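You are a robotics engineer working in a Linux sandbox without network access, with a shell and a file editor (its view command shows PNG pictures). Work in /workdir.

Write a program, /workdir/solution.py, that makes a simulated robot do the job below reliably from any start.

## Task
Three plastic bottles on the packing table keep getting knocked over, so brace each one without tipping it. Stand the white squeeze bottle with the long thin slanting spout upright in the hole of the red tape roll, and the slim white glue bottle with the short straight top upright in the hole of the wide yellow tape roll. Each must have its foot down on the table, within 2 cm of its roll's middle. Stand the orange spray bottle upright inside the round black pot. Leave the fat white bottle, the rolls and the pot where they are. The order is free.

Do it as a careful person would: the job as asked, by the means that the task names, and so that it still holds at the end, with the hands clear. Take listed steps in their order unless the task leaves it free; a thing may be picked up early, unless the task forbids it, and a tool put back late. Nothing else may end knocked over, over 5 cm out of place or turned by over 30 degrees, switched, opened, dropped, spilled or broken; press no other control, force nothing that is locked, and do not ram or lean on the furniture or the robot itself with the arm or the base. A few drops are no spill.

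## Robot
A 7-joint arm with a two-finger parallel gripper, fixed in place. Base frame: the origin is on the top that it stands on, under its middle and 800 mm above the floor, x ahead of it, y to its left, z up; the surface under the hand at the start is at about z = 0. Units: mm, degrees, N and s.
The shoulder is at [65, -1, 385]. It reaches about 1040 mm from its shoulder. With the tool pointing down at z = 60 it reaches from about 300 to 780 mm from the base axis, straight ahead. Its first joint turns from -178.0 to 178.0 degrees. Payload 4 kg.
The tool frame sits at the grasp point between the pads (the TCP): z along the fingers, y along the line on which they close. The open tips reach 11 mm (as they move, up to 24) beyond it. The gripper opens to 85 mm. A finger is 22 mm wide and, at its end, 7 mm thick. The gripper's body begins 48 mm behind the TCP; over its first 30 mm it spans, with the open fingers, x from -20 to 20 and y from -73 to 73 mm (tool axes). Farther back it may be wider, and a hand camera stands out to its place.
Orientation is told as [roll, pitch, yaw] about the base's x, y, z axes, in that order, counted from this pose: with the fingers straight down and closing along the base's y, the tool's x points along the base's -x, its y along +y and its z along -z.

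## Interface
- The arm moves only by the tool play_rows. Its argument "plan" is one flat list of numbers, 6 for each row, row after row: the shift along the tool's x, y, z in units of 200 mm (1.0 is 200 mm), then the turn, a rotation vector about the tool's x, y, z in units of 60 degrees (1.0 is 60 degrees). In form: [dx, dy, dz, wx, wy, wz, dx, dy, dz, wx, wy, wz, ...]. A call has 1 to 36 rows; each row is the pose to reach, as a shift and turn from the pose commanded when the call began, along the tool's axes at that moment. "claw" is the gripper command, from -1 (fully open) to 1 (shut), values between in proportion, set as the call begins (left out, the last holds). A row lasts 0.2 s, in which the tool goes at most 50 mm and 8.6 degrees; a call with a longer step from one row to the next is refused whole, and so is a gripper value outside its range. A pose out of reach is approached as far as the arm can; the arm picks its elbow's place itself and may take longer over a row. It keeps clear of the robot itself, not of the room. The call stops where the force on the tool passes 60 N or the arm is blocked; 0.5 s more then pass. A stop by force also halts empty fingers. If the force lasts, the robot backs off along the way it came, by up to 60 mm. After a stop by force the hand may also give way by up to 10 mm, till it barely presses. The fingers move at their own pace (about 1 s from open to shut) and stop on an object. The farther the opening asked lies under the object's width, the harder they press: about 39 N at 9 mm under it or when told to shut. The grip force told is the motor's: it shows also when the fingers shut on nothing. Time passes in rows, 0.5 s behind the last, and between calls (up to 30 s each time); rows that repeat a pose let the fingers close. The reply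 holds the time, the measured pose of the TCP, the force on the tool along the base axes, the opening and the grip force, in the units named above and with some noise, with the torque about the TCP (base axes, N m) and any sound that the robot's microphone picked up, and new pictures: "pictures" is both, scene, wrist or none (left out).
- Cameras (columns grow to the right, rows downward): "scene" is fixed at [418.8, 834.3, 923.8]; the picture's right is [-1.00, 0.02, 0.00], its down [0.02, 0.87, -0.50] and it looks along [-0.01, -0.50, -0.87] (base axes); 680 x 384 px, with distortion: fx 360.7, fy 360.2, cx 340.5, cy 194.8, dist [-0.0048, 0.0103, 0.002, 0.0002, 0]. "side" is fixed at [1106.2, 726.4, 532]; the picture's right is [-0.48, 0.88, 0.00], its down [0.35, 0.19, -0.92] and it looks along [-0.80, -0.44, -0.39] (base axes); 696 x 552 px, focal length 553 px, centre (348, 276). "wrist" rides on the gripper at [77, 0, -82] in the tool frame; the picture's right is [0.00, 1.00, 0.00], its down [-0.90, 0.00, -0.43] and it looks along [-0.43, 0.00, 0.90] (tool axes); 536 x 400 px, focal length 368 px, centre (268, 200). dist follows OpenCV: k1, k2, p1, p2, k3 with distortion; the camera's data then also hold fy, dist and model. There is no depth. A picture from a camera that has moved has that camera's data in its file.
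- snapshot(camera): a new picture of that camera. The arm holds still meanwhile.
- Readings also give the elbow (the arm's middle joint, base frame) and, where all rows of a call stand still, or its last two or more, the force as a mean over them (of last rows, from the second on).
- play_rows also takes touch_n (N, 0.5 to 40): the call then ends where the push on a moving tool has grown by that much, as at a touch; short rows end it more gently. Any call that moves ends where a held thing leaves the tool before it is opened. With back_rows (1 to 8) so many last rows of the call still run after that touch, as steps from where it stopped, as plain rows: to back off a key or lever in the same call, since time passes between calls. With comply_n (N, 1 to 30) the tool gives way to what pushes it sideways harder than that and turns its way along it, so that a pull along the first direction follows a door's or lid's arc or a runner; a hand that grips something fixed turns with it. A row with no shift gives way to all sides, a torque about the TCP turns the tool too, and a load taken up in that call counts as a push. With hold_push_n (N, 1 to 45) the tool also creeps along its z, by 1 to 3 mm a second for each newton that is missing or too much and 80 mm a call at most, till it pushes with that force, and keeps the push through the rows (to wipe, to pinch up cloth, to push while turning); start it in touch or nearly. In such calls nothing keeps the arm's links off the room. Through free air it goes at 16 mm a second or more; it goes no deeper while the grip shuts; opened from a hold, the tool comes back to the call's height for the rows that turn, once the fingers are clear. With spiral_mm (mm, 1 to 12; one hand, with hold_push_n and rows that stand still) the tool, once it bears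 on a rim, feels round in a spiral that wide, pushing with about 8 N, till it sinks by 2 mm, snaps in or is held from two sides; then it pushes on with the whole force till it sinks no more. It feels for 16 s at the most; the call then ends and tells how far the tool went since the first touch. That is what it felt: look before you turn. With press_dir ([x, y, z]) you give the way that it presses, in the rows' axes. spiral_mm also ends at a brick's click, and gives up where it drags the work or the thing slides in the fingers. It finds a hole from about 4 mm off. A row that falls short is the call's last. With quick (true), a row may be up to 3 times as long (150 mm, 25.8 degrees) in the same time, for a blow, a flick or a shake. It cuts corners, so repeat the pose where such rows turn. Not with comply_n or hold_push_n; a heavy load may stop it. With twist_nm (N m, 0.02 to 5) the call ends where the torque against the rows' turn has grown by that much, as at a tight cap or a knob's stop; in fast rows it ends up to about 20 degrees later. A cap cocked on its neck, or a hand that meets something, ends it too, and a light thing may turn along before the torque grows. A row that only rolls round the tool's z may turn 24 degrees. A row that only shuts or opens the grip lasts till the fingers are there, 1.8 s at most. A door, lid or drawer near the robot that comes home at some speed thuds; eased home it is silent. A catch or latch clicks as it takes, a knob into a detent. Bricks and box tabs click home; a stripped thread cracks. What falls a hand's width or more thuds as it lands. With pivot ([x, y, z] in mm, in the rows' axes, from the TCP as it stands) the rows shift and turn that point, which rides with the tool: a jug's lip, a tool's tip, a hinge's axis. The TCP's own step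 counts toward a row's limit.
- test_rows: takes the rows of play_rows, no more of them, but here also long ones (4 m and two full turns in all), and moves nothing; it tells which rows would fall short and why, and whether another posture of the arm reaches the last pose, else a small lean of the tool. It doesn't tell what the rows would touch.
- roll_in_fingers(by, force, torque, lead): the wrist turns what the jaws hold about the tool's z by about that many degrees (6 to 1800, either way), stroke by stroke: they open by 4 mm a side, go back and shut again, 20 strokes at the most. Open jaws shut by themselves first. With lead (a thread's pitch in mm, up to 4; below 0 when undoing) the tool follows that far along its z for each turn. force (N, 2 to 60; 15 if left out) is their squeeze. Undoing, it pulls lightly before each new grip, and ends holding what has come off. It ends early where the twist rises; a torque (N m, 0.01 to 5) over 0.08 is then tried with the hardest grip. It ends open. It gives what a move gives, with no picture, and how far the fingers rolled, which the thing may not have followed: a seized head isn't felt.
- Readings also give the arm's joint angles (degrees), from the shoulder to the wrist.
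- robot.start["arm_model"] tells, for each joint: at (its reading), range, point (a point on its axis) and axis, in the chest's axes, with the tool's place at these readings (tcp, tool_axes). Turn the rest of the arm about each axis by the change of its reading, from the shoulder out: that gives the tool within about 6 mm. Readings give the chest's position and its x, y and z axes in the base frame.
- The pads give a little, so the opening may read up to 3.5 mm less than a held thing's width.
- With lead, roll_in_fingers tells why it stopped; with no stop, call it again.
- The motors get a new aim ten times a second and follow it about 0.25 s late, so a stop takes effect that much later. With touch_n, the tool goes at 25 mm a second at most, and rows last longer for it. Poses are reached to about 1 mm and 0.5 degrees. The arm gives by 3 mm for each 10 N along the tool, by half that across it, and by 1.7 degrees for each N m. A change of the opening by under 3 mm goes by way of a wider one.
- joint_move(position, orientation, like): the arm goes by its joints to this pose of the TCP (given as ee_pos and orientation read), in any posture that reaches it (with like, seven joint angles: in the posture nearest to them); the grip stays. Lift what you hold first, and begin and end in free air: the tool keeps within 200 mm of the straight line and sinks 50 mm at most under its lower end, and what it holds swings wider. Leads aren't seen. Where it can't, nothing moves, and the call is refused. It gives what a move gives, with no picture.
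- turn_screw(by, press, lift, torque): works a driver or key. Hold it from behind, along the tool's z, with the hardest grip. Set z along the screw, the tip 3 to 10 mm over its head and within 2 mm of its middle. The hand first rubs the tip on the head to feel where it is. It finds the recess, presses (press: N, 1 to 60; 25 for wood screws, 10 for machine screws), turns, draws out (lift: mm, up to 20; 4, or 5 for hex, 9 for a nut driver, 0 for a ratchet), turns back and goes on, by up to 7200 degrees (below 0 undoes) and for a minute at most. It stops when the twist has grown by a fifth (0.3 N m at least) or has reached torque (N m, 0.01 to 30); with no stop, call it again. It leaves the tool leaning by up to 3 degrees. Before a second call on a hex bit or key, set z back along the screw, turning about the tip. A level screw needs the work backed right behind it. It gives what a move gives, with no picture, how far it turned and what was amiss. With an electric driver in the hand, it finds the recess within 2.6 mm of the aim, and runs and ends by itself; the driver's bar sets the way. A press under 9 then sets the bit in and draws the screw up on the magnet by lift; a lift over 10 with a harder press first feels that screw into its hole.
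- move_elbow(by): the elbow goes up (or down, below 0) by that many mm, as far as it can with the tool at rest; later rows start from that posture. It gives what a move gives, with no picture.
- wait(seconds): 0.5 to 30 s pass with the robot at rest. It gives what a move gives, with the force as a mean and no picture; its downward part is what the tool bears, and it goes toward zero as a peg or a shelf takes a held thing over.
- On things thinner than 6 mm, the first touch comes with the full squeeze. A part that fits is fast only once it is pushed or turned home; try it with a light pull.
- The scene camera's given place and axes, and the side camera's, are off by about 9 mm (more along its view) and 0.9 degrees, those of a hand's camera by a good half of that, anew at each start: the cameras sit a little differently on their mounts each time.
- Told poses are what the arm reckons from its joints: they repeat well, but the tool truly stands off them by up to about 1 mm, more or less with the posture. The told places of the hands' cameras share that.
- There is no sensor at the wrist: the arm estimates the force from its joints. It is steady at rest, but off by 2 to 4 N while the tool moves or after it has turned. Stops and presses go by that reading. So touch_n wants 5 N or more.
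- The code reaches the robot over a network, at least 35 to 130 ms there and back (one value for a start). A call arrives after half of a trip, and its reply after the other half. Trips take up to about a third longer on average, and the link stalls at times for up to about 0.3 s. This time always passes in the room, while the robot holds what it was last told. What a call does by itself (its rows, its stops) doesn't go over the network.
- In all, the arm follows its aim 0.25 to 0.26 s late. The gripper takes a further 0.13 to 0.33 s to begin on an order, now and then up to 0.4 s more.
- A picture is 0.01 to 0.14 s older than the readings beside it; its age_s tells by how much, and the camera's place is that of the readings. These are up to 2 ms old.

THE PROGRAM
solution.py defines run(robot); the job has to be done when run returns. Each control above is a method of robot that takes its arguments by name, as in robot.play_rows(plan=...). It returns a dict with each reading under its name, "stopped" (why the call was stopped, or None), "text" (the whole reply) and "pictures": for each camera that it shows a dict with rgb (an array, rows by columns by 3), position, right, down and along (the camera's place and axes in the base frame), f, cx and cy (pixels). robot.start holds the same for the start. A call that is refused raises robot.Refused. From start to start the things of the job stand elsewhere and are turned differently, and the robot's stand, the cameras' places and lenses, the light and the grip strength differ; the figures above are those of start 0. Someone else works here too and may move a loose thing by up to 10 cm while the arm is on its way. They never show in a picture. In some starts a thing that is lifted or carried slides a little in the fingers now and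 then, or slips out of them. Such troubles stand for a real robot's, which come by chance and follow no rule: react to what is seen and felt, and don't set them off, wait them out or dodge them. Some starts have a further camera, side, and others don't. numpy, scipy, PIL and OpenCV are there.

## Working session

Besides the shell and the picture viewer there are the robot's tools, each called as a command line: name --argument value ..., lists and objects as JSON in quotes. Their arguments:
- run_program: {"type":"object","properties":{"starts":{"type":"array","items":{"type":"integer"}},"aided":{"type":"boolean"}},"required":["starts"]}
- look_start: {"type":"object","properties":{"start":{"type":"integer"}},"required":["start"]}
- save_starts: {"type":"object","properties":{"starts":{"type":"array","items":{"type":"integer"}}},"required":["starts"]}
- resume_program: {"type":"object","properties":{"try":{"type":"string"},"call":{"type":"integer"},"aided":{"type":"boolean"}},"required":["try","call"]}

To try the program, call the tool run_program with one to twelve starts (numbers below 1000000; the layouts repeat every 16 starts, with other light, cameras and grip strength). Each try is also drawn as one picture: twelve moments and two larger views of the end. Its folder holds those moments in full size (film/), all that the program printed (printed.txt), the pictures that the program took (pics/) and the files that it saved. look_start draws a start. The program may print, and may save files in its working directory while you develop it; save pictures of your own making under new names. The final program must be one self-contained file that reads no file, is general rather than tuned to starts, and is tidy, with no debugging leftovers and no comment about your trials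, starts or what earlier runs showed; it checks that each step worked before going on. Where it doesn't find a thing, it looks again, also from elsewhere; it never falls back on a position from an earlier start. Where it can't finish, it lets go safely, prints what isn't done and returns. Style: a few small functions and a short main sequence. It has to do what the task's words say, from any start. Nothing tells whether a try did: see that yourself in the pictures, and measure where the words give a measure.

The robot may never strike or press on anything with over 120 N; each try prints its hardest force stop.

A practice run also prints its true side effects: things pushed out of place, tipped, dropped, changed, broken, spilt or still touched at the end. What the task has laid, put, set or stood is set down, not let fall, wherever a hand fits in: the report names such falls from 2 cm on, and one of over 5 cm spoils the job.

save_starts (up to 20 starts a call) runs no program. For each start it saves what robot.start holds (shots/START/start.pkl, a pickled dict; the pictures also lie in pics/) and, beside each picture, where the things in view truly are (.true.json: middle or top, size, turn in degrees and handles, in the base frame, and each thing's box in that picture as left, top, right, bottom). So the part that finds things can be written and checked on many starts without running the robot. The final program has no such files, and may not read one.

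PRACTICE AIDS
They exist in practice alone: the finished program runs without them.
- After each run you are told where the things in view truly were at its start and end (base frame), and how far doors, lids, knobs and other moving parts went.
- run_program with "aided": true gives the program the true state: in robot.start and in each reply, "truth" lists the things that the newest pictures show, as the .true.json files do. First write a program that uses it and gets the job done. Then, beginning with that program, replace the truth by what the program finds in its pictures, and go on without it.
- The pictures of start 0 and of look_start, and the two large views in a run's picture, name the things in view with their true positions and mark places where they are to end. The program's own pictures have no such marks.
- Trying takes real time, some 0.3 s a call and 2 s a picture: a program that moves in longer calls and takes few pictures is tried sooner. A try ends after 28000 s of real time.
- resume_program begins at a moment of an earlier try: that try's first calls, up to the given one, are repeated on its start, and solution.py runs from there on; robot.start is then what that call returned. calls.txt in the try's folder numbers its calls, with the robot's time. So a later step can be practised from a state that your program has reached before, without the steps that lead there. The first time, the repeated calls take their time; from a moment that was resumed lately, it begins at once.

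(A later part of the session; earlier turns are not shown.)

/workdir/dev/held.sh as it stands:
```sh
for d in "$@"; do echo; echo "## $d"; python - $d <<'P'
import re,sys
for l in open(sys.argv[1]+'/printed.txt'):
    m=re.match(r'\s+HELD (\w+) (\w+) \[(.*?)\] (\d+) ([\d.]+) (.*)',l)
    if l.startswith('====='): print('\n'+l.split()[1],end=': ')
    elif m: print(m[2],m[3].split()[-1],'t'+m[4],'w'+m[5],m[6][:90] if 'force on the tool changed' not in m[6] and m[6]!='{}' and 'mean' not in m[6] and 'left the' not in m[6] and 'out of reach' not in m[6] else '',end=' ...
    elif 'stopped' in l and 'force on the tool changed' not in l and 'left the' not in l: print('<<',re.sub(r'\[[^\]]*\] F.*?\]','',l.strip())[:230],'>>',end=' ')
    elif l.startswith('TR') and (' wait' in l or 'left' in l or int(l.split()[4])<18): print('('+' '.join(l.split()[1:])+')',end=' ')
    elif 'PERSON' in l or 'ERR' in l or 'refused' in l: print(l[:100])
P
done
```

run_program --starts '[0,1,5,6,8,9,10,12,13,14,15]' --aided true

```text
start 0: the program ran to its end; ended at 184 s after 123 calls; force stops 0; side effects: none; picture: runs/008_start0/film.png
truly, at the start (base frame, mm): wash bottle middle [454.0, 670.0, 102.0], turned 5.0 degrees; packing table middle [1053.0, 545.0, -400.0], turned -135.0 degrees; glue bottle middle [767.0, 197.0, 68.0], turned 61.0 degrees; small spray bottle middle [612.0, 169.0, 112.0], turned 133.0 degrees; tape roll middle [231.0, 405.0, 24.0], turned -135.0 degrees; slop pot middle [198.0, 247.0, 50.0], turned -120.0 degrees
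truly, at the end (base frame, mm): wash bottle middle [251.0, 396.0, 94.0], turned 158.0 degrees; packing table middle [1053.0, 545.0, -400.0], turned -135.0 degrees; glue bottle middle [442.0, 408.0, 68.0], turned 7.0 degrees; small spray bottle middle [213.0, 266.0, 116.0], turned -56.0 degrees; small spray bottle trigger middle [196.0, 291.0, 184.0], turned to -0.0 degrees (shut 0.0, open 20.0); hand coder middle [404.0, 148.0, 103.0], turned -135.0 degrees; tape roll middle [231.0, 405.0, 24.0], turned -135.0 degrees; roll of packing tape middle [441.0, 407.0, 25.0], turned -135.0 degrees; slop pot middle [200.0, 248.0, 50.0], turned -119.0 degrees; alcohol bottle middle [509.0, 580.0, 103.0], turned -135.0 degrees
truly, parts that move: small spray bottle trigger turns from 0 (shut) to 20 (open) degrees: -0 at the start, -0 to -0 on the way, -0 at the end
.4, 132.7, -85.8, -27.4] F [-0.1, -0.6, -2.2] w 30.0 34.8 None 174.6
TR low 61 30.0 34 -6 
move [243. 400. 125.] [242.9, 399.8, 136.1] [29.4, 71.0, -5.1, 83.2, 132.8, -83.1, -23.7] F [1.0, 0.1, -0.9] w 30.0 35.1 stopped in row 8: the force on the tool changed by as much as was asked; the commanded pose now lies on the row's line, as far along as the tool got 178.3
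   moved wash [231. 404. 239.] [232. 404.   0.] tilt 0 yaw 338.0
   HELD wash down [ -10.    5. -136.] 0 30.0 {'stopped in row 8': "the force on the tool changed by as much as was asked; the commanded pose now lies on the row's line, as far along as the tool got"}
grip -0.12941176470588234 47.9 0.2 [1.1, 0.5, 0.1] None
move [321. 367. 167.] [321.4, 366.2, 167.1] [24.3, 70.9, -2.4, 72.0, 136.7, -95.0, -28.2] F [0.3, -0.4, 0.2] w 47.9 0.1 None 181.8
   HELD wash back [ -89.   37. -167.] 0 47.9 {}
move [321. 367. 367.] [320.0, 367.1, 366.9] [24.1, 50.8, -3.1, 73.3, 133.6, -107.3, -42.2] F [0.2, -0.6, 0.1] w 47.9 0.1 None 183.5
------------------------------------------------------------------------------------------------------------------------------------------------------------------------------------------------------------------------------------------------------------------------------------------------------------------------------------------------------------------------------------------------------------------------------------------------------------------------------------------------------------------------------------------------------------------------------------------------------------------------------------------------------------------------------------------------------------------------------------------------------------------------------------------------------------------------------------------------------------------------------------------------------------------------------------------------------------------------------------------------------------------------------------------------------------------------------------------------------------------------------------------------------------------------------------------------------------------------------------------------------------------------------------------------------------------------------------------------------------------------------------------------------------------------------------------------------------------------------------------------------------------------------------------------------------

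start 1: the program ran to its end; ended at 187 s after 123 calls; force stops 0; side effects: none; picture: runs/008_start1/film.png
truly, at the start (base frame, mm): wash bottle middle [454.0, 812.0, 102.0], turned 5.0 degrees; packing table middle [1053.0, 686.0, -400.0], turned -135.0 degrees; glue bottle middle [774.0, 79.0, 68.0], turned 125.0 degrees; small spray bottle middle [747.0, 372.0, 112.0], turned 159.0 degrees; slop pot middle [199.0, 286.0, 50.0], turned -98.0 degrees; hand coder middle [404.0, 289.0, 103.0], turned -135.0 degrees; tape roll middle [279.0, 646.0, 24.0], turned -135.0 degrees
truly, at the end (base frame, mm): wash bottle middle [262.0, 636.0, 94.0], turned 28.0 degrees; packing table middle [1053.0, 686.0, -400.0], turned -135.0 degrees; glue bottle middle [461.0, 384.0, 68.0], turned -97.0 degrees; small spray bottle middle [212.0, 303.0, 116.0], turned -42.0 degrees; small spray bottle trigger middle [190.0, 324.0, 184.0], turned to -0.0 degrees (shut 0.0, open 20.0); tape roll middle [279.0, 646.0, 24.0], turned -135.0 degrees; hand coder middle [404.0, 289.0, 103.0], turned -135.0 degrees; alcohol bottle middle [509.0, 721.0, 103.0], turned -135.0 degrees; slop pot middle [203.0, 281.0, 50.0], turned -97.0 degrees
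truly, parts that move: small spray bottle trigger turns from 0 (shut) to 20 (open) degrees: -0 at the start, -0 to -0 on the way, -0 at the end
.5, 63.0, -162.1] F [1.5, 1.8, -2.9] w 30.0 33.5 None 177.0
TR low 61 30.0 33 -3 
move [271. 636. 125.] [271.5, 636.8, 131.9] [72.1, 67.4, -18.8, 108.3, 145.9, 71.7, -161.1] F [-1.4, 0.4, 2.5] w 30.0 33.3 stopped in row 8: the force on the tool changed by as much as was asked; the commanded pose now lies on the row's line, as far along as the tool got 180.9
   moved wash [279. 644. 244.] [280. 645.   0.] tilt 0 yaw 208.0
   HELD wash down [   8.    9. -132.] 0 30.0 {'stopped in row 8': "the force on the tool changed by as much as was asked; the commanded pose now lies on the row's line, as far along as the tool got"}
grip -0.12941176470588234 48.4 0.1 [-0.6, -0.1, 2.1] None
move [219. 572. 167.] [219.6, 571.4, 166.7] [73.6, 63.9, -26.2, 122.3, 140.5, 84.3, -163.1] F [-1.4, -0.7, 0.1] w 48.4 0.1 None 184.1
   HELD wash back [  60.   74. -167.] 0 48.4 {}
move [219. 572. 367.] [219.7, 572.5, 366.4] [67.5, 32.2, -34.7, 121.4, 120.8, 61.7, -141.1] F [-0.6, -1.8, 0.9] w 48.4 0.1 None 186.6
--------------------------------------------------------------------------------------------------------------------------------------------------------------------------------------------------------------------------------------------------------------------------------------------------------------------------------------------------------------------------------------------------------------------------------------------------------------------------------------------------------------------------------------------------------------------------------------------------------------------------------------------------------------------------------------------------------------------------------------------------------------------------------------------------------------------------------------------------------------------------------------------------------------------------------------------------------------------------------------------------------------------------------------------------------------------------------------------------------------------------------------------------------------------------------------------------------------------------------------------------------------------------------------------------------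----------------------------------------------------------------------------------------------------------------------------------------------------------------------------------------------------------------------------------------------------

start 5: the program ran to its end; ended at 182 s after 129 calls; force stops 0; side effects: slop pot tipped; spray bottle tipped; slop pot was pushed out of place; picture: runs/008_start5/film.png
truly, at the start (base frame, mm): wash bottle middle [418.0, 705.0, 102.0], turned 5.0 degrees; packing table middle [1018.0, 580.0, -400.0], turned -135.0 degrees; glue bottle middle [793.0, 81.0, 68.0], turned -171.0 degrees; small spray bottle middle [654.0, 295.0, 112.0], turned 28.0 degrees; slop pot top [149.0, 312.0, 4.0], turned -67.0 degrees; small spray bottle trigger middle [627.0, 280.0, 180.0], turned to -0.0 degrees (shut 0.0, open 20.0); hand coder middle [368.0, 183.0, 103.0], turned -135.0 degrees; roll of packing tape middle [532.0, 228.0, 25.0], turned -135.0 degrees
truly, at the end (base frame, mm): wash bottle middle [349.0, 466.0, 94.0], turned 30.0 degrees; packing table middle [1018.0, 580.0, -400.0], turned -135.0 degrees; glue bottle middle [493.0, 204.0, 68.0], turned 138.0 degrees; small spray bottle middle [289.0, 170.0, 24.0], turned -130.0 degrees; slop pot top [149.0, 264.0, 56.0], turned -123.0 degrees
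truly, parts that move: small spray bottle trigger turns from 0 (shut) to 20 (open) degrees: -0 at the start, -0 to -0 on the way, -0 at the end
23.1 stopped in row 6: the force on the tool changed by as much as was asked; the commanded pose now lies on the row's line, as far along as the tool got 174.4
   moved spray [132. 329. 219.] [131. 331.  49.] tilt 28 yaw 136.0
   moved pot [149. 312.   0.] [127. 336. -13.] tilt 30 yaw -70.0
   HELD spray down [ -14.   14. -183.] 28 32.8 {'stopped in row 6': "the force on the tool changed by as much as was asked; the commanded pose now lies on the row's line, as far along as the tool got"}
grip -0.17647058823529416 50.4 0.0 [-0.4, 0.0, -0.9] None
move [100. 363. 294.] [100.4, 363.8, 293.8] [100.6, 41.7, -2.3, 84.7, 23.0, 94.0, -156.0] F [-0.9, 0.0, -1.6] w 50.4 0.1 None 178.2
   moved spray [131. 331.  49.] [284. 163. -15.] tilt 96 yaw 50.0
   moved pot [127. 336. -13.] [186. 237. -29.] tilt 86 yaw -123.0
   HELD spray back [ 183. -200. -309.] 96 50.4 {}
move [100. 363. 494.] [100.8, 364.0, 493.7] [132.7, 42.1, 68.2, 65.6, 2.9, 114.6, -109.6] F [-0.3, -0.5, -1.0] w 50.4 0.2 None 181.7
--------------------------------------------------------------------------------------------------------------------------------------------------------------------------------------------------------------------------------------------------------------------------------------------------------------------------------------------------------------------------------------------------------------------------------------------------------------------------------------------------------------------------------------------------------------------------------------------------------------------------------------------------------------------------------------------------------------------------------------------------------------------------------------------------------------------------------------------------------------------------------------------------------------------------------------------------------------------------------------------------------------------------------------------------------------------------------------------------------------------------------------------------------------------------------------------------------------------------------------------------------------------------------------------------------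----------------------------------------------------------------------------------------------------------------------------------------------------------------------------------------------------------------------------------------------------

start 6: the program ran to its end; ended at 169 s after 123 calls; force stops 0; side effects: none; picture: runs/008_start6/film.png
truly, at the start (base frame, mm): wash bottle middle [418.0, 705.0, 102.0], turned 5.0 degrees; packing table middle [1018.0, 580.0, -400.0], turned -135.0 degrees; glue bottle middle [725.0, 173.0, 68.0], turned -70.0 degrees; small spray bottle middle [778.0, 436.0, 112.0], turned 52.0 degrees; slop pot top [133.0, 368.0, 4.0], turned 8.0 degrees; slop pot middle [133.0, 368.0, 50.0], turned 8.0 degrees; tape roll middle [308.0, 542.0, 24.0], turned -135.0 degrees; hand coder middle [368.0, 183.0, 103.0], turned -135.0 degrees; roll of packing tape middle [401.0, 446.0, 25.0], turned -135.0 degrees
truly, at the end (base frame, mm): wash bottle middle [294.0, 531.0, 94.0], turned 39.0 degrees; packing table middle [1018.0, 580.0, -400.0], turned -135.0 degrees; glue bottle middle [402.0, 446.0, 68.0], turned -52.0 degrees; small spray bottle middle [142.0, 369.0, 116.0], turned -175.0 degrees; small spray bottle trigger middle [173.0, 371.0, 184.0], turned to -0.0 degrees (shut 0.0, open 20.0); hand coder middle [368.0, 183.0, 103.0], turned -135.0 degrees; slop pot middle [133.0, 368.0, 50.0], turned 8.0 degrees; roll of packing tape middle [401.0, 446.0, 25.0], turned -135.0 degrees; tape roll middle [308.0, 542.0, 24.0], turned -135.0 degrees
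truly, parts that move: small spray bottle trigger turns from 0 (shut) to 20 (open) degrees: -0 at the start, -0 to -0 on the way, -0 at the end
0, -34.6, 86.4, 147.3] F [1.6, 1.0, -3.8] w 28.8 24.9 None 158.6
TR low 123 28.8 24 -4 
move [140. 368. 149.] [140.2, 367.8, 155.4] [37.9, 64.1, -11.7, 91.4, -33.5, 77.1, 155.0] F [1.0, 0.2, -3.7] w 28.8 24.8 stopped in row 13: the force on the tool changed by as much as was asked; the commanded pose now lies on the row's line, as far along as the tool got 164.3
   moved spray [133. 368. 248.] [133. 368.   4.] tilt 1 yaw 5.0
   HELD spray down [  -8.    0. -151.] 1 28.8 {'stopped in row 13': "the force on the tool changed by as much as was asked; the commanded pose now lies on the row's line, as far along as the tool got"}
grip -0.17647058823529416 50.4 0.1 [1.7, 0.7, 0.2] None
move [221. 366. 195.] [221.0, 365.5, 195.6] [34.2, 62.8, -9.4, 79.3, -30.0, 90.7, 150.8] F [-0.5, -0.5, -0.3] w 50.4 0.1 None 167.2
   HELD spray back [ -87.    3. -192.] 0 50.4 {}
move [221. 366. 395.] [221.3, 365.8, 395.3] [32.9, 45.3, -12.2, 74.5, -34.3, 108.8, 137.2] F [0.5, 0.2, 0.5] w 50.4 0.0 None 169.0
--------------------------------------------------------------------------------------------------------------------------------------------------------------------------------------------------------------------------------------------------------------------------------------------------------------------------------------------------------------------------------------------------------------------------------------------------------------------------------------------------------------------------------------------------------------------------------------------------------------------------------------------------------------------------------------------------------------------------------------------------------------------------------------------------------------------------------------------------------------------------------------------------------------------------------------------------------------------------------------------------------------------------------------------------------------------------------------------------------------------------------------------------------------------------------------------------------------------------------------------------------------------------------------------------------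----------------------------------------------------------------------------------------------------------------------------------------------------------------------------------------------------------------------------------------------------

start 8: the program ran to its end; ended at 221 s after 161 calls; force stops 0; side effects: spray bottle tipped; picture: runs/008_start8/film.png
truly, at the start (base frame, mm): wash bottle middle [489.0, 635.0, 102.0], turned 5.0 degrees; packing table middle [1089.0, 509.0, -400.0], turned -135.0 degrees; glue bottle middle [754.0, 65.0, 68.0], turned -63.0 degrees; small spray bottle middle [854.0, 157.0, 112.0], turned 150.0 degrees; slop pot top [252.0, 223.0, 4.0], turned 76.0 degrees; hand coder middle [439.0, 113.0, 103.0], turned -135.0 degrees; coiled green belt middle [629.0, -304.0, 10.0], turned -135.0 degrees
truly, at the end (base frame, mm): wash bottle middle [323.0, 422.0, 94.0], turned 141.0 degrees; packing table middle [1089.0, 509.0, -400.0], turned -135.0 degrees; glue bottle middle [540.0, 310.0, 68.0], turned -68.0 degrees; small spray bottle middle [976.0, 90.0, 22.0], turned 36.0 degrees; slop pot top [252.0, 223.0, 4.0], turned 76.0 degrees; hand coder middle [439.0, 113.0, 103.0], turned -135.0 degrees; tape roll middle [307.0, 436.0, 24.0], turned -135.0 degrees; slop pot middle [252.0, 223.0, 50.0], turned 76.0 degrees; alcohol bottle middle [544.0, 545.0, 103.0], turned -135.0 degrees; roll of packing tape middle [540.0, 310.0, 25.0], turned -135.0 degrees; sorting tray middle [619.0, 541.0, 58.0], turned -135.0 degrees
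truly, parts that move: small spray bottle trigger turns from 0 (shut) to 20 (open) degrees: -0 at the start, -0 to -0 on the way, -0 at the end
96.0, 120.9, -68.3, -28.2] F [-1.3, 4.5, -2.7] w 30.4 28.0 None 212.5
TR low 61 30.4 28 -2 
move [316. 426. 125.] [315.4, 425.7, 131.2] [16.2, 70.3, -13.4, 92.6, 120.5, -66.2, -23.0] F [0.3, 0.1, 0.7] w 30.4 28.0 stopped in row 8: the force on the tool changed by as much as was asked; the commanded pose now lies on the row's line, as far along as the tool got 216.3
   moved wash [306. 436. 245.] [307. 436.   0.] tilt 0 yaw 321.0
   HELD wash down [  -8.   10. -131.] 0 30.4 {'stopped in row 8': "the force on the tool changed by as much as was asked; the commanded pose now lies on the row's line, as far along as the tool got"}
grip -0.12941176470588234 48.6 0.0 [0.4, 0.1, 0.5] None
move [370. 361. 162.] [370.5, 360.5, 161.7] [9.7, 67.1, -9.4, 88.6, 126.7, -75.7, -26.6] F [-0.6, 2.2, -1.1] w 48.6 0.0 None 219.4
   HELD wash back [ -63.   74. -162.] 0 48.6 {}
move [370. 361. 362.] [369.3, 360.9, 362.9] [9.2, 44.4, -10.5, 90.2, 125.8, -87.3, -44.1] F [-0.8, 0.5, 0.2] w 48.6 0.1 None 221.3
--------------------------------------------------------------------------------------------------------------------------------------------------------------------------------------------------------------------------------------------------------------------------------------------------------------------------------------------------------------------------------------------------------------------------------------------------------------------------------------------------------------------------------------------------------------------------------------------------------------------------------------------------------------------------------------------------------------------------------------------------------------------------------------------------------------------------------------------------------------------------------------------------------------------------------------------------------------------------------------------------------------------------------------------------------------------------------------------------------------------------------------------------------------------------------------------------------------------------------------------------------------------------------------------------------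----------------------------------------------------------------------------------------------------------------------------------------------------------------------------------------------------------------------------------------------------

start 9: the program ran to its end; ended at 160 s after 110 calls; force stops 0; side effects: spray bottle tipped; picture: runs/008_start9/film.png
truly, at the start (base frame, mm): wash bottle middle [489.0, 635.0, 102.0], turned 5.0 degrees; packing table middle [1089.0, 509.0, -400.0], turned -135.0 degrees; glue bottle middle [653.0, 40.0, 68.0], turned 41.0 degrees; small spray bottle middle [849.0, 46.0, 112.0], turned 126.0 degrees; slop pot middle [300.0, 488.0, 50.0], turned 83.0 degrees; tape roll middle [223.0, 332.0, 24.0], turned -135.0 degrees; alcohol bottle middle [544.0, 545.0, 103.0], turned -135.0 degrees
truly, at the end (base frame, mm): wash bottle middle [244.0, 326.0, 94.0], turned 166.0 degrees; packing table middle [1089.0, 509.0, -400.0], turned -135.0 degrees; glue bottle middle [477.0, 218.0, 68.0], turned -81.0 degrees; small spray bottle middle [1034.0, -2.0, 22.0], turned 61.0 degrees; hand coder middle [439.0, 113.0, 103.0], turned -135.0 degrees; tape roll middle [223.0, 332.0, 24.0], turned -135.0 degrees; slop pot middle [300.0, 488.0, 50.0], turned 83.0 degrees; roll of packing tape middle [478.0, 216.0, 25.0], turned -135.0 degrees; alcohol bottle middle [544.0, 545.0, 103.0], turned -135.0 degrees
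truly, parts that move: small spray bottle trigger turns from 0 (shut) to 20 (open) degrees: -0 at the start, -0 to -0 on the way, -0 at the end
1.2, 144.3, -84.6, -24.9] F [-1.7, 2.8, -3.2] w 30.0 23.9 None 151.1
TR low 60 30.0 23 -0 
move [235. 328. 125.] [235.5, 328.1, 132.8] [24.1, 68.5, -7.9, 88.7, 144.3, -80.2, -21.1] F [0.2, 0.3, 0.6] w 30.0 23.8 stopped in row 8: the force on the tool changed by as much as was asked; the commanded pose now lies on the row's line, as far along as the tool got 154.9
   moved wash [224. 332. 243.] [225. 331.   0.] tilt 0 yaw 346.0
   HELD wash down [ -11.    3. -133.] 0 30.0 {'stopped in row 8': "the force on the tool changed by as much as was asked; the commanded pose now lies on the row's line, as far along as the tool got"}
grip -0.12941176470588234 48.4 0.0 [0.3, 0.9, 0.1] None
move [315. 305. 168.] [315.5, 305.3, 167.8] [20.2, 68.1, -5.3, 75.9, 147.5, -93.9, -25.0] F [-0.5, 0.0, -1.6] w 48.4 0.0 None 158.2
   HELD wash back [ -91.   26. -168.] 0 48.4 {}
move [315. 305. 368.] [314.1, 304.8, 368.4] [19.3, 48.4, -7.0, 75.8, 143.9, -109.4, -37.6] F [1.0, 1.2, -0.6] w 48.4 0.0 None 160.2
--------------------------------------------------------------------------------------------------------------------------------------------------------------------------------------------------------------------------------------------------------------------------------------------------------------------------------------------------------------------------------------------------------------------------------------------------------------------------------------------------------------------------------------------------------------------------------------------------------------------------------------------------------------------------------------------------------------------------------------------------------------------------------------------------------------------------------------------------------------------------------------------------------------------------------------------------------------------------------------------------------------------------------------------------------------------------------------------------------------------------------------------------------------------------------------------------------------------------------------------------------------------------------------------------------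----------------------------------------------------------------------------------------------------------------------------------------------------------------------------------------------------------------------------------------------------

start 10: the program ran to its end; ended at 177 s after 123 calls; force stops 0; side effects: none; picture: runs/008_start10/film.png
truly, at the start (base frame, mm): wash bottle middle [454.0, 670.0, 102.0], turned 5.0 degrees; packing table middle [1053.0, 545.0, -400.0], turned -135.0 degrees; glue bottle middle [945.0, 17.0, 68.0], turned -57.0 degrees; small spray bottle middle [743.0, 350.0, 112.0], turned -67.0 degrees; slop pot top [184.0, 410.0, 4.0], turned -140.0 degrees; hand coder middle [404.0, 148.0, 103.0], turned -135.0 degrees; roll of packing tape middle [538.0, 210.0, 25.0], turned -135.0 degrees; slop pot middle [184.0, 410.0, 50.0], turned -140.0 degrees; tape roll middle [313.0, 503.0, 24.0], turned -135.0 degrees; small spray bottle trigger middle [731.0, 378.0, 180.0], turned to -0.0 degrees (shut 0.0, open 20.0); alcohol bottle middle [509.0, 580.0, 103.0], turned -135.0 degrees
truly, at the end (base frame, mm): wash bottle middle [327.0, 487.0, 94.0], turned 130.0 degrees; packing table middle [1053.0, 545.0, -400.0], turned -135.0 degrees; glue bottle middle [539.0, 209.0, 68.0], turned -105.0 degrees; small spray bottle middle [176.0, 407.0, 116.0], turned 9.0 degrees; small spray bottle trigger middle [146.0, 402.0, 184.0], turned to -0.0 degrees (shut 0.0, open 20.0); alcohol bottle middle [509.0, 580.0, 103.0], turned -135.0 degrees; hand coder middle [404.0, 148.0, 103.0], turned -135.0 degrees; tape roll middle [313.0, 503.0, 24.0], turned -135.0 degrees; slop pot middle [184.0, 410.0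, 50.0], turned -140.0 degrees; sorting tray middle [583.0, 576.0, 58.0], turned -135.0 degrees; roll of packing tape middle [538.0, 210.0, 25.0], turned -135.0 degrees
truly, parts that move: small spray bottle trigger turns from 0 (shut) to 20 (open) degrees: -0 at the start, -0 to -0 on the way, -0 at the end
.3, 108.7, -62.7, -27.5] F [-2.7, -0.2, -3.2] w 30.4 34.2 None 166.8
TR low 60 30.4 34 -3 
move [320. 492. 125.] [320.0, 492.3, 132.2] [21.8, 70.4, -13.8, 92.8, 107.9, -61.3, -21.6] F [0.8, 0.8, 2.0] w 30.4 34.5 stopped in row 8: the force on the tool changed by as much as was asked; the commanded pose now lies on the row's line, as far along as the tool got 170.6
   moved wash [314. 504. 244.] [313. 503.   0.] tilt 0 yaw 310.0
   HELD wash down [  -7.   11. -132.] 0 30.4 {'stopped in row 8': "the force on the tool changed by as much as was asked; the commanded pose now lies on the row's line, as far along as the tool got"}
grip -0.12941176470588234 48.4 0.0 [-0.1, 0.8, 1.6] None
move [367. 421. 163.] [367.1, 420.5, 162.8] [14.6, 66.1, -9.7, 92.6, 115.2, -69.1, -24.8] F [1.7, -0.4, 0.9] w 48.4 0.0 None 174.0
   HELD wash back [ -53.   82. -163.] 0 48.4 {}
move [367. 421. 363.] [366.0, 420.9, 362.2] [14.2, 42.9, -10.6, 94.1, 117.1, -78.2, -44.9] F [1.0, 1.2, 1.3] w 48.4 0.0 None 176.6
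------------------------------------------------------------------------------------------------------------------------------------------------------------------------------------------------------------------------------------------------------------------------------------------------------------------------------------------------------------------------------------------------------------------------------------------------------------------------------------------------------------------------------------------------------------------------------------------------------------------------------------------------------------------------------------------------------------------------------------------------------------------------------------------------------------------------------------------------------------------------------------------------------------------------------------------------------------------------------------------------------------------------------------------------------------------------------------------------------------------------------------------------------------------------------------------------------------------------------------------------------------------------------------------------------------------------------------------------------------------------------------------------------------------------------------------------------------------------------------------------------------------------------------------------------------

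start 12: the program ran to its end; ended at 206 s after 153 calls; force stops 0; side effects: wash bottle tipped; wash bottle on the floor; wash bottle was dropped, not set down; picture: runs/008_start12/film.png
truly, at the start (base frame, mm): wash bottle middle [489.0, 635.0, 102.0], turned 5.0 degrees; packing table middle [1089.0, 509.0, -400.0], turned -135.0 degrees; glue bottle middle [752.0, 157.0, 68.0], turned 166.0 degrees; small spray bottle middle [857.0, 348.0, 112.0], turned 62.0 degrees; slop pot top [385.0, 405.0, 4.0], turned -113.0 degrees; hand coder middle [439.0, 113.0, 103.0], turned -135.0 degrees; roll of packing tape middle [545.0, 199.0, 25.0], turned -135.0 degrees; tape roll middle [267.0, 200.0, 24.0], turned -135.0 degrees
truly, at the end (base frame, mm): wash bottle middle [407.0, 1140.0, -780.0], turned 30.0 degrees; packing table middle [1089.0, 509.0, -400.0], turned -135.0 degrees; glue bottle middle [546.0, 199.0, 68.0], turned 123.0 degrees; small spray bottle middle [857.0, 348.0, 112.0], turned 62.0 degrees; slop pot top [385.0, 405.0, 4.0], turned -113.0 degrees; alcohol bottle middle [529.0, 553.0, 103.0], turned -136.0 degrees; slop pot middle [385.0, 405.0, 50.0], turned -113.0 degrees
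truly, parts that move: small spray bottle trigger turns from 0 (shut) to 20 (open) degrees: -0 at the start, -0 to -0 on the way, -0 at the end
 19.] tilt 19 yaw 181.0
   HELD wash slip2 [  -6.  -10. -173.] 19 20.4 {'mean force': [0.7, -0.25, -3.46]}
grip -0.12941176470588234 48.4 0.1 [0.3, -0.5, -4.0] None
move [412. 646. 224.] [412.4, 645.5, 224.1] [85.8, 75.0, 3.6, 46.7, 70.1, 78.1, -119.8] F [1.7, -2.2, -3.6] w 48.0 0.2 None 195.9
   moved wash [490. 628.  19.] [431. 619.  70.] tilt 17 yaw 177.0
   HELD wash back [  19.  -27. -154.] 17 48.0 {}
move [412. 646. 424.] [413.5, 646.1, 421.4] [84.7, 60.9, 1.2, 39.6, 68.6, 85.7, -99.9] F [-1.1, -0.7, -5.1] w 48.4 0.0 None 197.7
plan spray -31.6 64 [array([-27.6,  25. ,  30. ,   0.7]), array([ -4., -40.,  30.,  30.])]
plan wash -10.5 60 [array([-5.5,  0. , 30. ,  8.1]), array([ -5., -80.,  30.,  30.])]
===== wash
jump [385. 542. 448.] [ 59.  15.   0. 111.  -0.  -7.   0.] [59.0, 15.3, 0.1, 111.1, 0.8, -6.3, -0.9] [384.3, 541.9, 448.8] None 205.4
   moved wash [431. 619.  70.] [ 424. 1150. -824.] tilt 90 yaw 210.0
PERSON high
ERR TypeError("'NoneType' object is not subscriptable")
--------------------------------------------------------------------------------------------------------------------------------------------------------------------------------------------------------------------------------------------------------------------------------------------------------------------------------------------------------------------------------------------------------------------------------------------------------------------------------------------------------------------------------------------------------------------------------------------------------------------------------------------------------------------------------------------------------------------------------------------------------------------------------------------------------------------------------------------------------------------------------------------------------------------------------------------------------------------------------------------------------------------------------------------------------------------------------------------------------------------------------------------------------------------------------------------------------------------------------------------------------------------------------------------------------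----------------------------------------------------------------------------------------------------------------------------------------------------------------------------------------------------------------------------------------------------

start 13: the program ran to its end; ended at 178 s after 123 calls; force stops 0; side effects: none; picture: runs/008_start13/film.png
truly, at the start (base frame, mm): wash bottle middle [454.0, 741.0, 102.0], turned 5.0 degrees; packing table middle [1053.0, 615.0, -400.0], turned -135.0 degrees; glue bottle middle [798.0, 155.0, 68.0], turned 111.0 degrees; small spray bottle middle [780.0, 298.0, 112.0], turned -19.0 degrees; slop pot top [24.0, 376.0, 4.0], turned -140.0 degrees; hand coder middle [404.0, 219.0, 103.0], turned -135.0 degrees; small spray bottle trigger middle [751.0, 308.0, 180.0], turned to -0.0 degrees (shut 0.0, open 20.0); roll of packing tape middle [502.0, 362.0, 25.0], turned -135.0 degrees
truly, at the end (base frame, mm): wash bottle middle [370.0, 546.0, 94.0], turned 18.0 degrees; packing table middle [1053.0, 615.0, -400.0], turned -135.0 degrees; glue bottle middle [503.0, 360.0, 68.0], turned 69.0 degrees; small spray bottle middle [15.0, 374.0, 116.0], turned 39.0 degrees; small spray bottle trigger middle [-9.0, 355.0, 184.0], turned to -0.0 degrees (shut 0.0, open 20.0); slop pot middle [24.0, 376.0, 50.0], turned -140.0 degrees; hand coder middle [404.0, 219.0, 103.0], turned -135.0 degrees
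truly, parts that move: small spray bottle trigger turns from 0 (shut) to 20 (open) degrees: -0 at the start, -0 to -0 on the way, -0 at the end
, 56.0, 175.2] F [0.9, -1.7, -6.2] w 28.7 24.7 None 166.6
TR low 124 28.7 24 -7 
move [ 30. 372. 148.] [31.1, 372.4, 154.4] [7.8, 83.1, -48.0, 130.0, -58.3, 15.9, 173.9] F [0.2, 1.1, -4.2] w 28.4 25.3 stopped in row 13: the force on the tool changed by as much as was asked; the commanded pose now lies on the row's line, as far along as the tool got 172.5
   moved spray [ 23. 377. 246.] [ 24. 377.   4.] tilt 2 yaw 219.0
   HELD spray down [  -7.    5. -150.] 2 28.4 {'stopped in row 13': "the force on the tool changed by as much as was asked; the commanded pose now lies on the row's line, as far along as the tool got"}
grip -0.17647058823529416 50.3 0.0 [-0.5, -0.1, -1.2] None
move [101. 324. 185.] [100.8, 324.3, 185.7] [-1.9, 71.6, -42.7, 127.2, -36.3, 33.1, 153.4] F [-0.9, 0.0, -1.8] w 50.3 0.0 None 175.9
   HELD spray back [ -79.   55. -182.] 0 50.3 {}
move [101. 324. 385.] [99.7, 324.5, 385.1] [-11.3, 39.0, -58.8, 126.0, -43.3, 57.2, 132.3] F [-0.5, 0.2, -0.7] w 50.3 0.0 None 177.8
--------------------------------------------------------------------------------------------------------------------------------------------------------------------------------------------------------------------------------------------------------------------------------------------------------------------------------------------------------------------------------------------------------------------------------------------------------------------------------------------------------------------------------------------------------------------------------------------------------------------------------------------------------------------------------------------------------------------------------------------------------------------------------------------------------------------------------------------------------------------------------------------------------------------------------------------------------------------------------------------------------------------------------------------------------------------------------------------------------------------------------------------------------------------------------------------------------------------------------------------------------------------------------------------------------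----------------------------------------------------------------------------------------------------------------------------------------------------------------------------------------------------------------------------------------------------

start 14: the program ran to its end; ended at 175 s after 123 calls; force stops 0; side effects: none; picture: runs/008_start14/film.png
truly, at the start (base frame, mm): wash bottle middle [795.0, 153.0, 102.0], turned -40.0 degrees; packing table middle [1130.0, -360.0, -400.0], turned 180.0 degrees; glue bottle middle [572.0, -536.0, 68.0], turned 31.0 degrees; small spray bottle middle [873.0, -286.0, 112.0], turned 111.0 degrees; slop pot top [411.0, 57.0, 4.0], turned -45.0 degrees; coiled green belt middle [230.0, -610.0, 10.0], turned -180.0 degrees; hand coder middle [390.0, -181.0, 103.0], turned 180.0 degrees; roll of packing tape middle [542.0, -367.0, 25.0], turned 180.0 degrees
truly, at the end (base frame, mm): wash bottle middle [609.0, -20.0, 94.0], turned -60.0 degrees; packing table middle [1130.0, -360.0, -400.0], turned 180.0 degrees; glue bottle middle [542.0, -367.0, 68.0], turned -5.0 degrees; small spray bottle middle [418.0, 51.0, 116.0], turned 139.0 degrees; small spray bottle trigger middle [441.0, 31.0, 184.0], turned to -0.0 degrees (shut 0.0, open 20.0); alcohol bottle middle [770.0, 50.0, 103.0], turned 180.0 degrees; tape roll middle [619.0, -37.0, 24.0], turned 180.0 degrees; slop pot middle [411.0, 57.0, 50.0], turned -45.0 degrees; hand coder middle [390.0, -181.0, 103.0], turned 180.0 degrees; sorting tray middle [820.0, -5.0, 58.0], turned 180.0 degrees
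truly, parts that move: small spray bottle trigger turns from 0 (shut) to 20 (open) degrees: -0 at the start, -0 to -0 on the way, -0 at the end
9, 97.6, -102.3, -69.9, 24.6] F [0.2, 0.4, -3.5] w 30.4 30.5 None 165.3
TR low 61 30.4 30 -3 
move [613. -25. 125.] [613.8, -25.7, 131.1] [31.7, 69.0, 4.3, 93.6, -101.6, -68.7, 19.3] F [-0.6, -0.6, -0.3] w 30.4 31.1 stopped in row 8: the force on the tool changed by as much as was asked; the commanded pose now lies on the row's line, as far along as the tool got 169.2
   moved wash [619. -37. 244.] [619. -37.   0.] tilt 0 yaw 120.0
   HELD wash down [   5.  -12. -131.] 0 30.4 {'stopped in row 8': "the force on the tool changed by as much as was asked; the commanded pose now lies on the row's line, as far along as the tool got"}
grip -0.12941176470588234 48.4 0.1 [0.2, 0.0, 0.1] None
move [576.  51. 162.] [575.7, 50.3, 162.8] [38.7, 65.1, 0.1, 93.5, -109.0, -75.6, 21.4] F [0.7, -0.5, 1.2] w 48.4 0.0 None 172.3
   HELD wash back [  43.  -88. -163.] 0 48.4 {}
move [576.  51. 362.] [576.4, 51.2, 360.9] [37.9, 42.2, -1.2, 94.6, -112.3, -84.2, 41.8] F [0.2, -1.0, 0.1] w 48.4 0.0 None 174.7
--------------------------------------------------------------------------------------------------------------------------------------------------------------------------------------------------------------------------------------------------------------------------------------------------------------------------------------------------------------------------------------------------------------------------------------------------------------------------------------------------------------------------------------------------------------------------------------------------------------------------------------------------------------------------------------------------------------------------------------------------------------------------------------------------------------------------------------------------------------------------------------------------------------------------------------------------------------------------------------------------------------------------------------------------------------------------------------------------------------------------------------------------------------------------------------------------------------------------------------------------------------------------------------------------------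----------------------------------------------------------------------------------------------------------------------------------------------------------------------------------------------------------------------------------------------------

start 15: the program ran to its end; ended at 177 s after 123 calls; force stops 0; side effects: none; picture: runs/008_start15/film.png
truly, at the start (base frame, mm): wash bottle middle [454.0, 670.0, 102.0], turned 5.0 degrees; packing table middle [1054.0, 544.0, -400.0], turned -135.0 degrees; glue bottle middle [561.0, 48.0, 68.0], turned 162.0 degrees; small spray bottle middle [771.0, 228.0, 112.0], turned -138.0 degrees; hand coder middle [404.0, 148.0, 103.0], turned -135.0 degrees; slop pot middle [182.0, 265.0, 50.0], turned -61.0 degrees; roll of packing tape middle [619.0, 227.0, 25.0], turned -135.0 degrees; tape roll middle [347.0, 411.0, 24.0], turned -135.0 degrees; small spray bottle trigger middle [793.0, 249.0, 180.0], turned to -0.0 degrees (shut 0.0, open 20.0)
truly, at the end (base frame, mm): wash bottle middle [327.0, 411.0, 94.0], turned 1.0 degrees; packing table middle [1054.0, 544.0, -400.0], turned -135.0 degrees; glue bottle middle [620.0, 227.0, 68.0], turned 64.0 degrees; small spray bottle middle [177.0, 273.0, 116.0], turned -60.0 degrees; small spray bottle trigger middle [162.0, 300.0, 184.0], turned to -0.0 degrees (shut 0.0, open 20.0); hand coder middle [404.0, 148.0, 103.0], turned -135.0 degrees; slop pot middle [182.0, 265.0, 50.0], turned -61.0 degrees; tape roll middle [347.0, 411.0, 24.0], turned -135.0 degrees
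truly, parts that move: small spray bottle trigger turns from 0 (shut) to 20 (open) degrees: -0 at the start, -0 to -0 on the way, -0 at the end
24.3, -72.3, 2.5] F [-0.7, 1.1, -5.9] w 28.5 30.0 None 165.8
TR low 123 28.5 30 -6 
move [187. 259. 146.] [186.5, 258.6, 152.2] [-4.3, 75.9, -6.6, 123.5, 123.4, -65.8, 12.7] F [1.9, 1.7, -5.5] w 28.5 29.5 stopped in row 13: the force on the tool changed by as much as was asked; the commanded pose now lies on the row's line, as far along as the tool got 171.7
   moved spray [181. 266. 249.] [181. 266.   4.] tilt 0 yaw 120.0
   HELD spray down [  -5.    7. -148.] 0 28.5 {'stopped in row 13': "the force on the tool changed by as much as was asked; the commanded pose now lies on the row's line, as far along as the tool got"}
grip -0.17647058823529416 49.9 0.0 [3.2, -0.6, -2.0] None
move [238. 185. 165.] [238.3, 185.1, 164.7] [-10.5, 71.2, 0.0, 115.5, 135.0, -77.1, 4.8] F [1.8, 0.2, -0.6] w 49.9 0.0 None 174.9
   HELD spray back [ -57.   81. -161.] 0 49.9 {}
move [238. 185. 365.] [237.3, 185.4, 365.3] [-10.5, 39.5, -0.1, 123.3, 136.2, -94.2, -12.0] F [0.9, 1.8, -0.8] w 49.9 0.0 None 177.0
--------------------------------------------------------------------------------------------------------------------------------------------------------------------------------------------------------------------------------------------------------------------------------------------------------------------------------------------------------------------------------------------------------------------------------------------------------------------------------------------------------------------------------------------------------------------------------------------------------------------------------------------------------------------------------------------------------------------------------------------------------------------------------------------------------------------------------------------------------------------------------------------------------------------------------------------------------------------------------------------------------------------------------------------------------------------------------------------------------------------------------------------------------------------------------------------------------------------------------------------------------------------------------------------------------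----------------------------------------------------------------------------------------------------------------------------------------------------------------------------------------------------------------------------------------------------
```

```bash
cd /workdir; bash dev/held.sh $(ls -td runs/* | head -11 | tac)
```

```text
## runs/008_start9

spray: (up 65 17.2 0 -1 left) slip -228. t95 w17.2 | (wait 65 17.2 0 -1) (wait 65 17.2 0 -1) (wait 65 17.2 0 0) (wait 65 17.2 0 -0) slip2 -228. t95 w17.2 | back -245. t95 w50.4 | 
glue: top -78. t0 w58.8 | over -82. t2 w58.4 | down -86. t1 w58.0 | back -126. t0 w85.2 | 
wash: top -132. t0 w30.4 | over -133. t1 w30.0 | down -133. t0 w30.0 | back -168. t0 w48.4 | 
## runs/008_start15

glue: top -79. t0 w59.2 | over -79. t0 w59.2 | down -78. t0 w59.2 | back -124. t0 w85.2 | 
wash: top -129. t0 w30.4 | over -130. t0 w30.4 | down -130. t0 w30.4 | back -162. t0 w48.4 | 
spray: top -149. t1 w28.5 | over -148. t1 w28.5 | down -148. t0 w28.5 | back -161. t0 w49.9 | 
## runs/008_start0

glue: top -78. t0 w59.1 | over -78. t0 w59.1 | down -78. t0 w59.1 | back -117. t0 w85.1 | 
spray: top -149. t1 w28.1 | over -159. t6 w27.7 | down -161. t8 w28.1 | back -169. t0 w50.2 | 
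wash: top -136. t0 w30.0 | over -136. t0 w30.0 | down -136. t0 w30.0 | back -167. t0 w47.9 | 
## runs/008_start13

glue: top -79. t0 w60.0 | over -78. t0 w60.0 | down -78. t0 w60.0 | back -118. t0 w85.2 | 
wash: top -131. t0 w30.4 | over -131. t0 w30.4 | down -130. t0 w30.4 | back -166. t0 w48.5 | 
spray: top -151. t1 w29.6 | over -152. t3 w28.7 | down -150. t2 w28.4 | back -182. t0 w50.3 | 
## runs/008_start6

glue: top -81. t0 w59.6 | over -81. t0 w59.6 | down -81. t0 w59.6 | back -145. t0 w85.2 | 
wash: top -131. t1 w30.4 | over -132. t0 w30.4 | down -131. t0 w30.0 | back -162. t0 w48.8 | 
spray: top -151. t0 w28.8 | over -152. t1 w28.8 | down -151. t1 w28.8 | back -192. t0 w50.4 | 
## runs/008_start14
refused [ 395. -101.  520.] [np.float64(-16.744100978875633), np.float64(-17.76518059198371), 0, np.
refused [ 381. -286.  520.] [np.float64(-41.74410097887565), np.float64(-17.278138558700935), 0, np.
refused [ 465. -145.  520.] [np.float64(-19.744100978875643), np.float64(-17.278138558700935), 0, np

spray: top -147. t1 w30.0 | over -147. t0 w30.0 | down -147. t0 w30.0 | back -178. t0 w50.4 | 
glue: top -81. t0 w58.8 | over -81. t0 w58.8 | down -81. t0 w58.8 | back -136. t0 w85.2 | 
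wash: top -132. t1 w30.4 | over -132. t0 w30.4 | down -131. t0 w30.4 | back -163. t0 w48.4 | 
## runs/008_start8

spray: (up 25 30.0 2 -7) slip -161. t10 w30.0 | (wait 26 28.1 30 -6) (wait 26 28.1 29 -6) (wait 26 28.1 29 -6) (wait 26 28.1 29 -6) slip2 -161. t10 w28.1 | back -195. t0 w50.5 | 
spray: top -150. t1 w28.5 | (sw 247 25.1 1 -2) slip -417. t60 w25.1 {'heard': 'thud'}| (wait 244 17.1 0 -0) (wait 244 17.1 0 -1) (wait 244 17.1 0 -1) (wait 244 17.1 0 -1) slip2 -409. t95 w17.1 | back -433. t95 w50.5 | 
glue: (up 68 51.7 1 -2) slip -150. t0 w51.7 | (wait 69 48.3 0 -2) (wait 69 48.3 0 -2) (wait 69 48.3 0 -2) (wait 69 48.3 0 -2) slip2 -151. t0 w48.3 | back -214. t0 w85.1 | 
glue: top -80. t0 w59.3 | over -87. t1 w59.3 | down -86. t1 w59.3 | back -150. t0 w85.1 | 
wash: top -131. t1 w30.4 | over -131. t0 w30.4 | down -131. t0 w30.4 | back -162. t0 w48.6 | 
## runs/008_start12

glue: (up 244 48.4 0 0) slip -324. t0 w48.4 {'heard': 'thud'}| (wait 245 48.4 0 -0) (wait 245 48.4 0 -0) (wait 245 48.4 0 -1) (wait 245 48.4 0 -1) slip2 -325. t0 w48.4 | back -389. t0 w85.2 | 
glue: (up 43 59.2 2 0) slip -124. t0 w59.2 | (wait 44 53.2 12 1) (wait 44 53.2 12 1) (wait 44 53.2 12 1) (wait 44 53.2 12 1) slip2 -124. t0 w53.2 | back -186. t0 w84.8 | 
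glue: (up 200 47.6 0 0) slip -281. t0 w47.6 {'heard': 'thud'}| (wait 200 47.6 0 -0) (wait 200 47.6 0 -1) (wait 200 47.6 0 -1) (wait 200 47.6 0 -0) slip2 -280. t0 w47.6 | back -343. t0 w85.2 | 
glue: top -81. t0 w58.4 | over -80. t0 w58.4 | down -80. t0 w58.4 | back -143. t0 w85.2 | 
wash: (up 55 30.4 0 -2) slip -174. t28 w30.4 | (wait 55 20.4 0 -2) (wait 55 20.4 0 -2) (wait 55 20.4 0 -2) (wait 55 20.4 0 -2) slip2 -173. t19 w20.4 | back -154. t17 w48.0 | 
wash: PERSON high

ERR TypeError("'NoneType' object is not subscriptable")


## runs/008_start10

spray: top -150. t0 w28.4 | over -149. t0 w28.4 | down -149. t0 w28.4 | back -162. t0 w50.4 | 
glue: top -79. t0 w58.9 | over -79. t0 w58.9 | down -79. t0 w58.9 | back -118. t0 w84.8 | 
wash: top -133. t1 w30.4 | over -132. t1 w30.4 | down -132. t0 w30.4 | back -163. t0 w48.4 | 
## runs/008_start1

spray: top -150. t1 w28.4 | over -163. t9 w28.1 | down -162. t9 w28.1 | back -180. t0 w50.0 | 
glue: top -79. t0 w59.2 | over -80. t0 w59.2 | down -80. t0 w59.2 | back -136. t0 w85.2 | 
wash: top -132. t0 w30.0 | over -132. t1 w30.0 | down -132. t0 w30.0 | back -167. t0 w48.4 | 
## runs/008_start5

glue: top -79. t0 w59.6 | over -78. t1 w59.6 | down -78. t0 w59.6 | back -123. t0 w84.8 | 
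wash: top -130. t0 w30.1 | over -131. t1 w30.1 | down -130. t0 w30.1 | back -161. t0 w48.8 | 
spray: PERSON low

PERSON high

PERSON high

top -184. t25 w32.8 | over -183. t27 w32.8 | down -183. t28 w32.8 | back -309. t96 w50.4 | 
```

```bash
cd /workdir; python - <<'E'
import glob,re
for d in sorted(glob.glob('runs/00[78]*')):
    cur=None;shut=False
    for l in open(d+'/printed.txt'):
        if l.startswith('====='): cur=l.split()[1];shut=False
        if l.startswith('grip'): shut=True
        m=re.match(r'\s+moved (\w+)',l)
        if m and (m[1]!=cur or not shut): print(d,cur,l.strip())
E
for s in 0 1 5 8 9; do grep -B3 "===== spray" runs/008_start$s/printed.txt | grep "plan spray"; done; grep -A8 "===== spray" runs/008_start5/printed.txt | cut -c1-200
```

```text
runs/007_start5 spray moved pot [149. 312.   0.] [153. 307.   0.] tilt 0 yaw -67.0
runs/007_start5 spray moved pot [153. 307.   0.] [223. 211.   0.] tilt 0 yaw -44.0
runs/008_start1 spray moved pot [199. 286.   0.] [202. 281.   0.] tilt 0 yaw -98.0
runs/008_start12 wash moved wash [431. 619.  70.] [ 424. 1150. -824.] tilt 90 yaw 210.0
runs/008_start5 spray moved spray [662. 299.   0.] [668. 302.  -1.] tilt 3 yaw 207.0
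runs/008_start5 spray moved glue [532. 227.   0.] [493. 204.   0.] tilt 0 yaw 138.0
runs/008_start5 spray moved spray [668. 302.  -1.] [593. 264. 231.] tilt 25 yaw 207.0
runs/008_start5 spray moved yellow [532. 228.   0.] [498. 206.   0.] tilt 0 yaw -133.0
runs/008_start5 spray moved spray [593. 264. 231.] [521. 227. 463.] tilt 23 yaw 207.0
runs/008_start5 spray moved pot [149. 312.   0.] [127. 336. -13.] tilt 30 yaw -70.0
runs/008_start5 spray moved pot [127. 336. -13.] [186. 237. -29.] tilt 86 yaw -123.0
plan spray -17.8 82 [array([ -6.3, -55. ,  30. ,   9.8]), array([-10.6,  60. ,   6.9,  30. ])]
plan spray -11.3 75 [array([ -6.2, -50. ,  30. ,   9.5]), array([-4.5, 60. , 30. , 30. ])]
plan spray -68.8 45 [array([-62.,   0.,  30.,   0.]), array([  -6., -120.,   30.,   30.])]
plan spray -11.8 75 [array([ -6. , -40. ,  30. ,   9.5]), array([ -5.2, -90. ,  30. ,  30. ])]
plan spray -12.3 75 [array([ -6.4, -50. ,  26.9,   9.5]), array([ -5.2, -90. ,  30. ,  30. ])]
plan spray -11.8 82 [array([ -6.1, -35. ,  30. ,   8.7]), array([-4.7, 70. , 30. , 30. ])]
===== spray
jump [599. 268. 416.] [ 26.  15.   0. 104.   0.  15.  -0.] [25.2, 15.3, -1.7, 104.3, 3.2, 15.5, -3.2] [599.4, 268.8, 416.8] None 126.4
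move [599. 268. 216.] [599.1, 268.7, 216.3] [25.4, 37.0, -1.3, 118.4, -1.5, -20.3, 2.1] F [-2.0, -2.1, 1.9] w 50.4 0.0 None 128.4
move [656. 296. 153.] [656.7, 296.5, 154.8] [24.7, 49.3, -1.9, 106.7, -0.6, -21.2, 1.8] F [-2.2, -1.4, 5.4] w 50.4 0.1 None 130.4
   moved spray [662. 299.   0.] [668. 302.  -1.] tilt 3 yaw 207.0
PERSON low
move [599. 268. 416.] [599.9, 269.1, 413.0] [26.8, 15.5, 0.7, 104.6, -1.7, 14.9, 1.8] F [-0.9, -1.8, -3.3] w 50.4 0.0 None 132.9
plan spray -68.8 45 [array([-62.,   0.,  30.,   0.]), array([  -6., -120.,   30.,   30.])]
jump [606. 271. 415.] [ 26.  16.   0. 103.  -0.  15.  -0.] [26.7, 16.2, 0.6, 103.5, -1.7, 15.2, 1.9] [606.1, 271.9, 414.3] None 135.1
```

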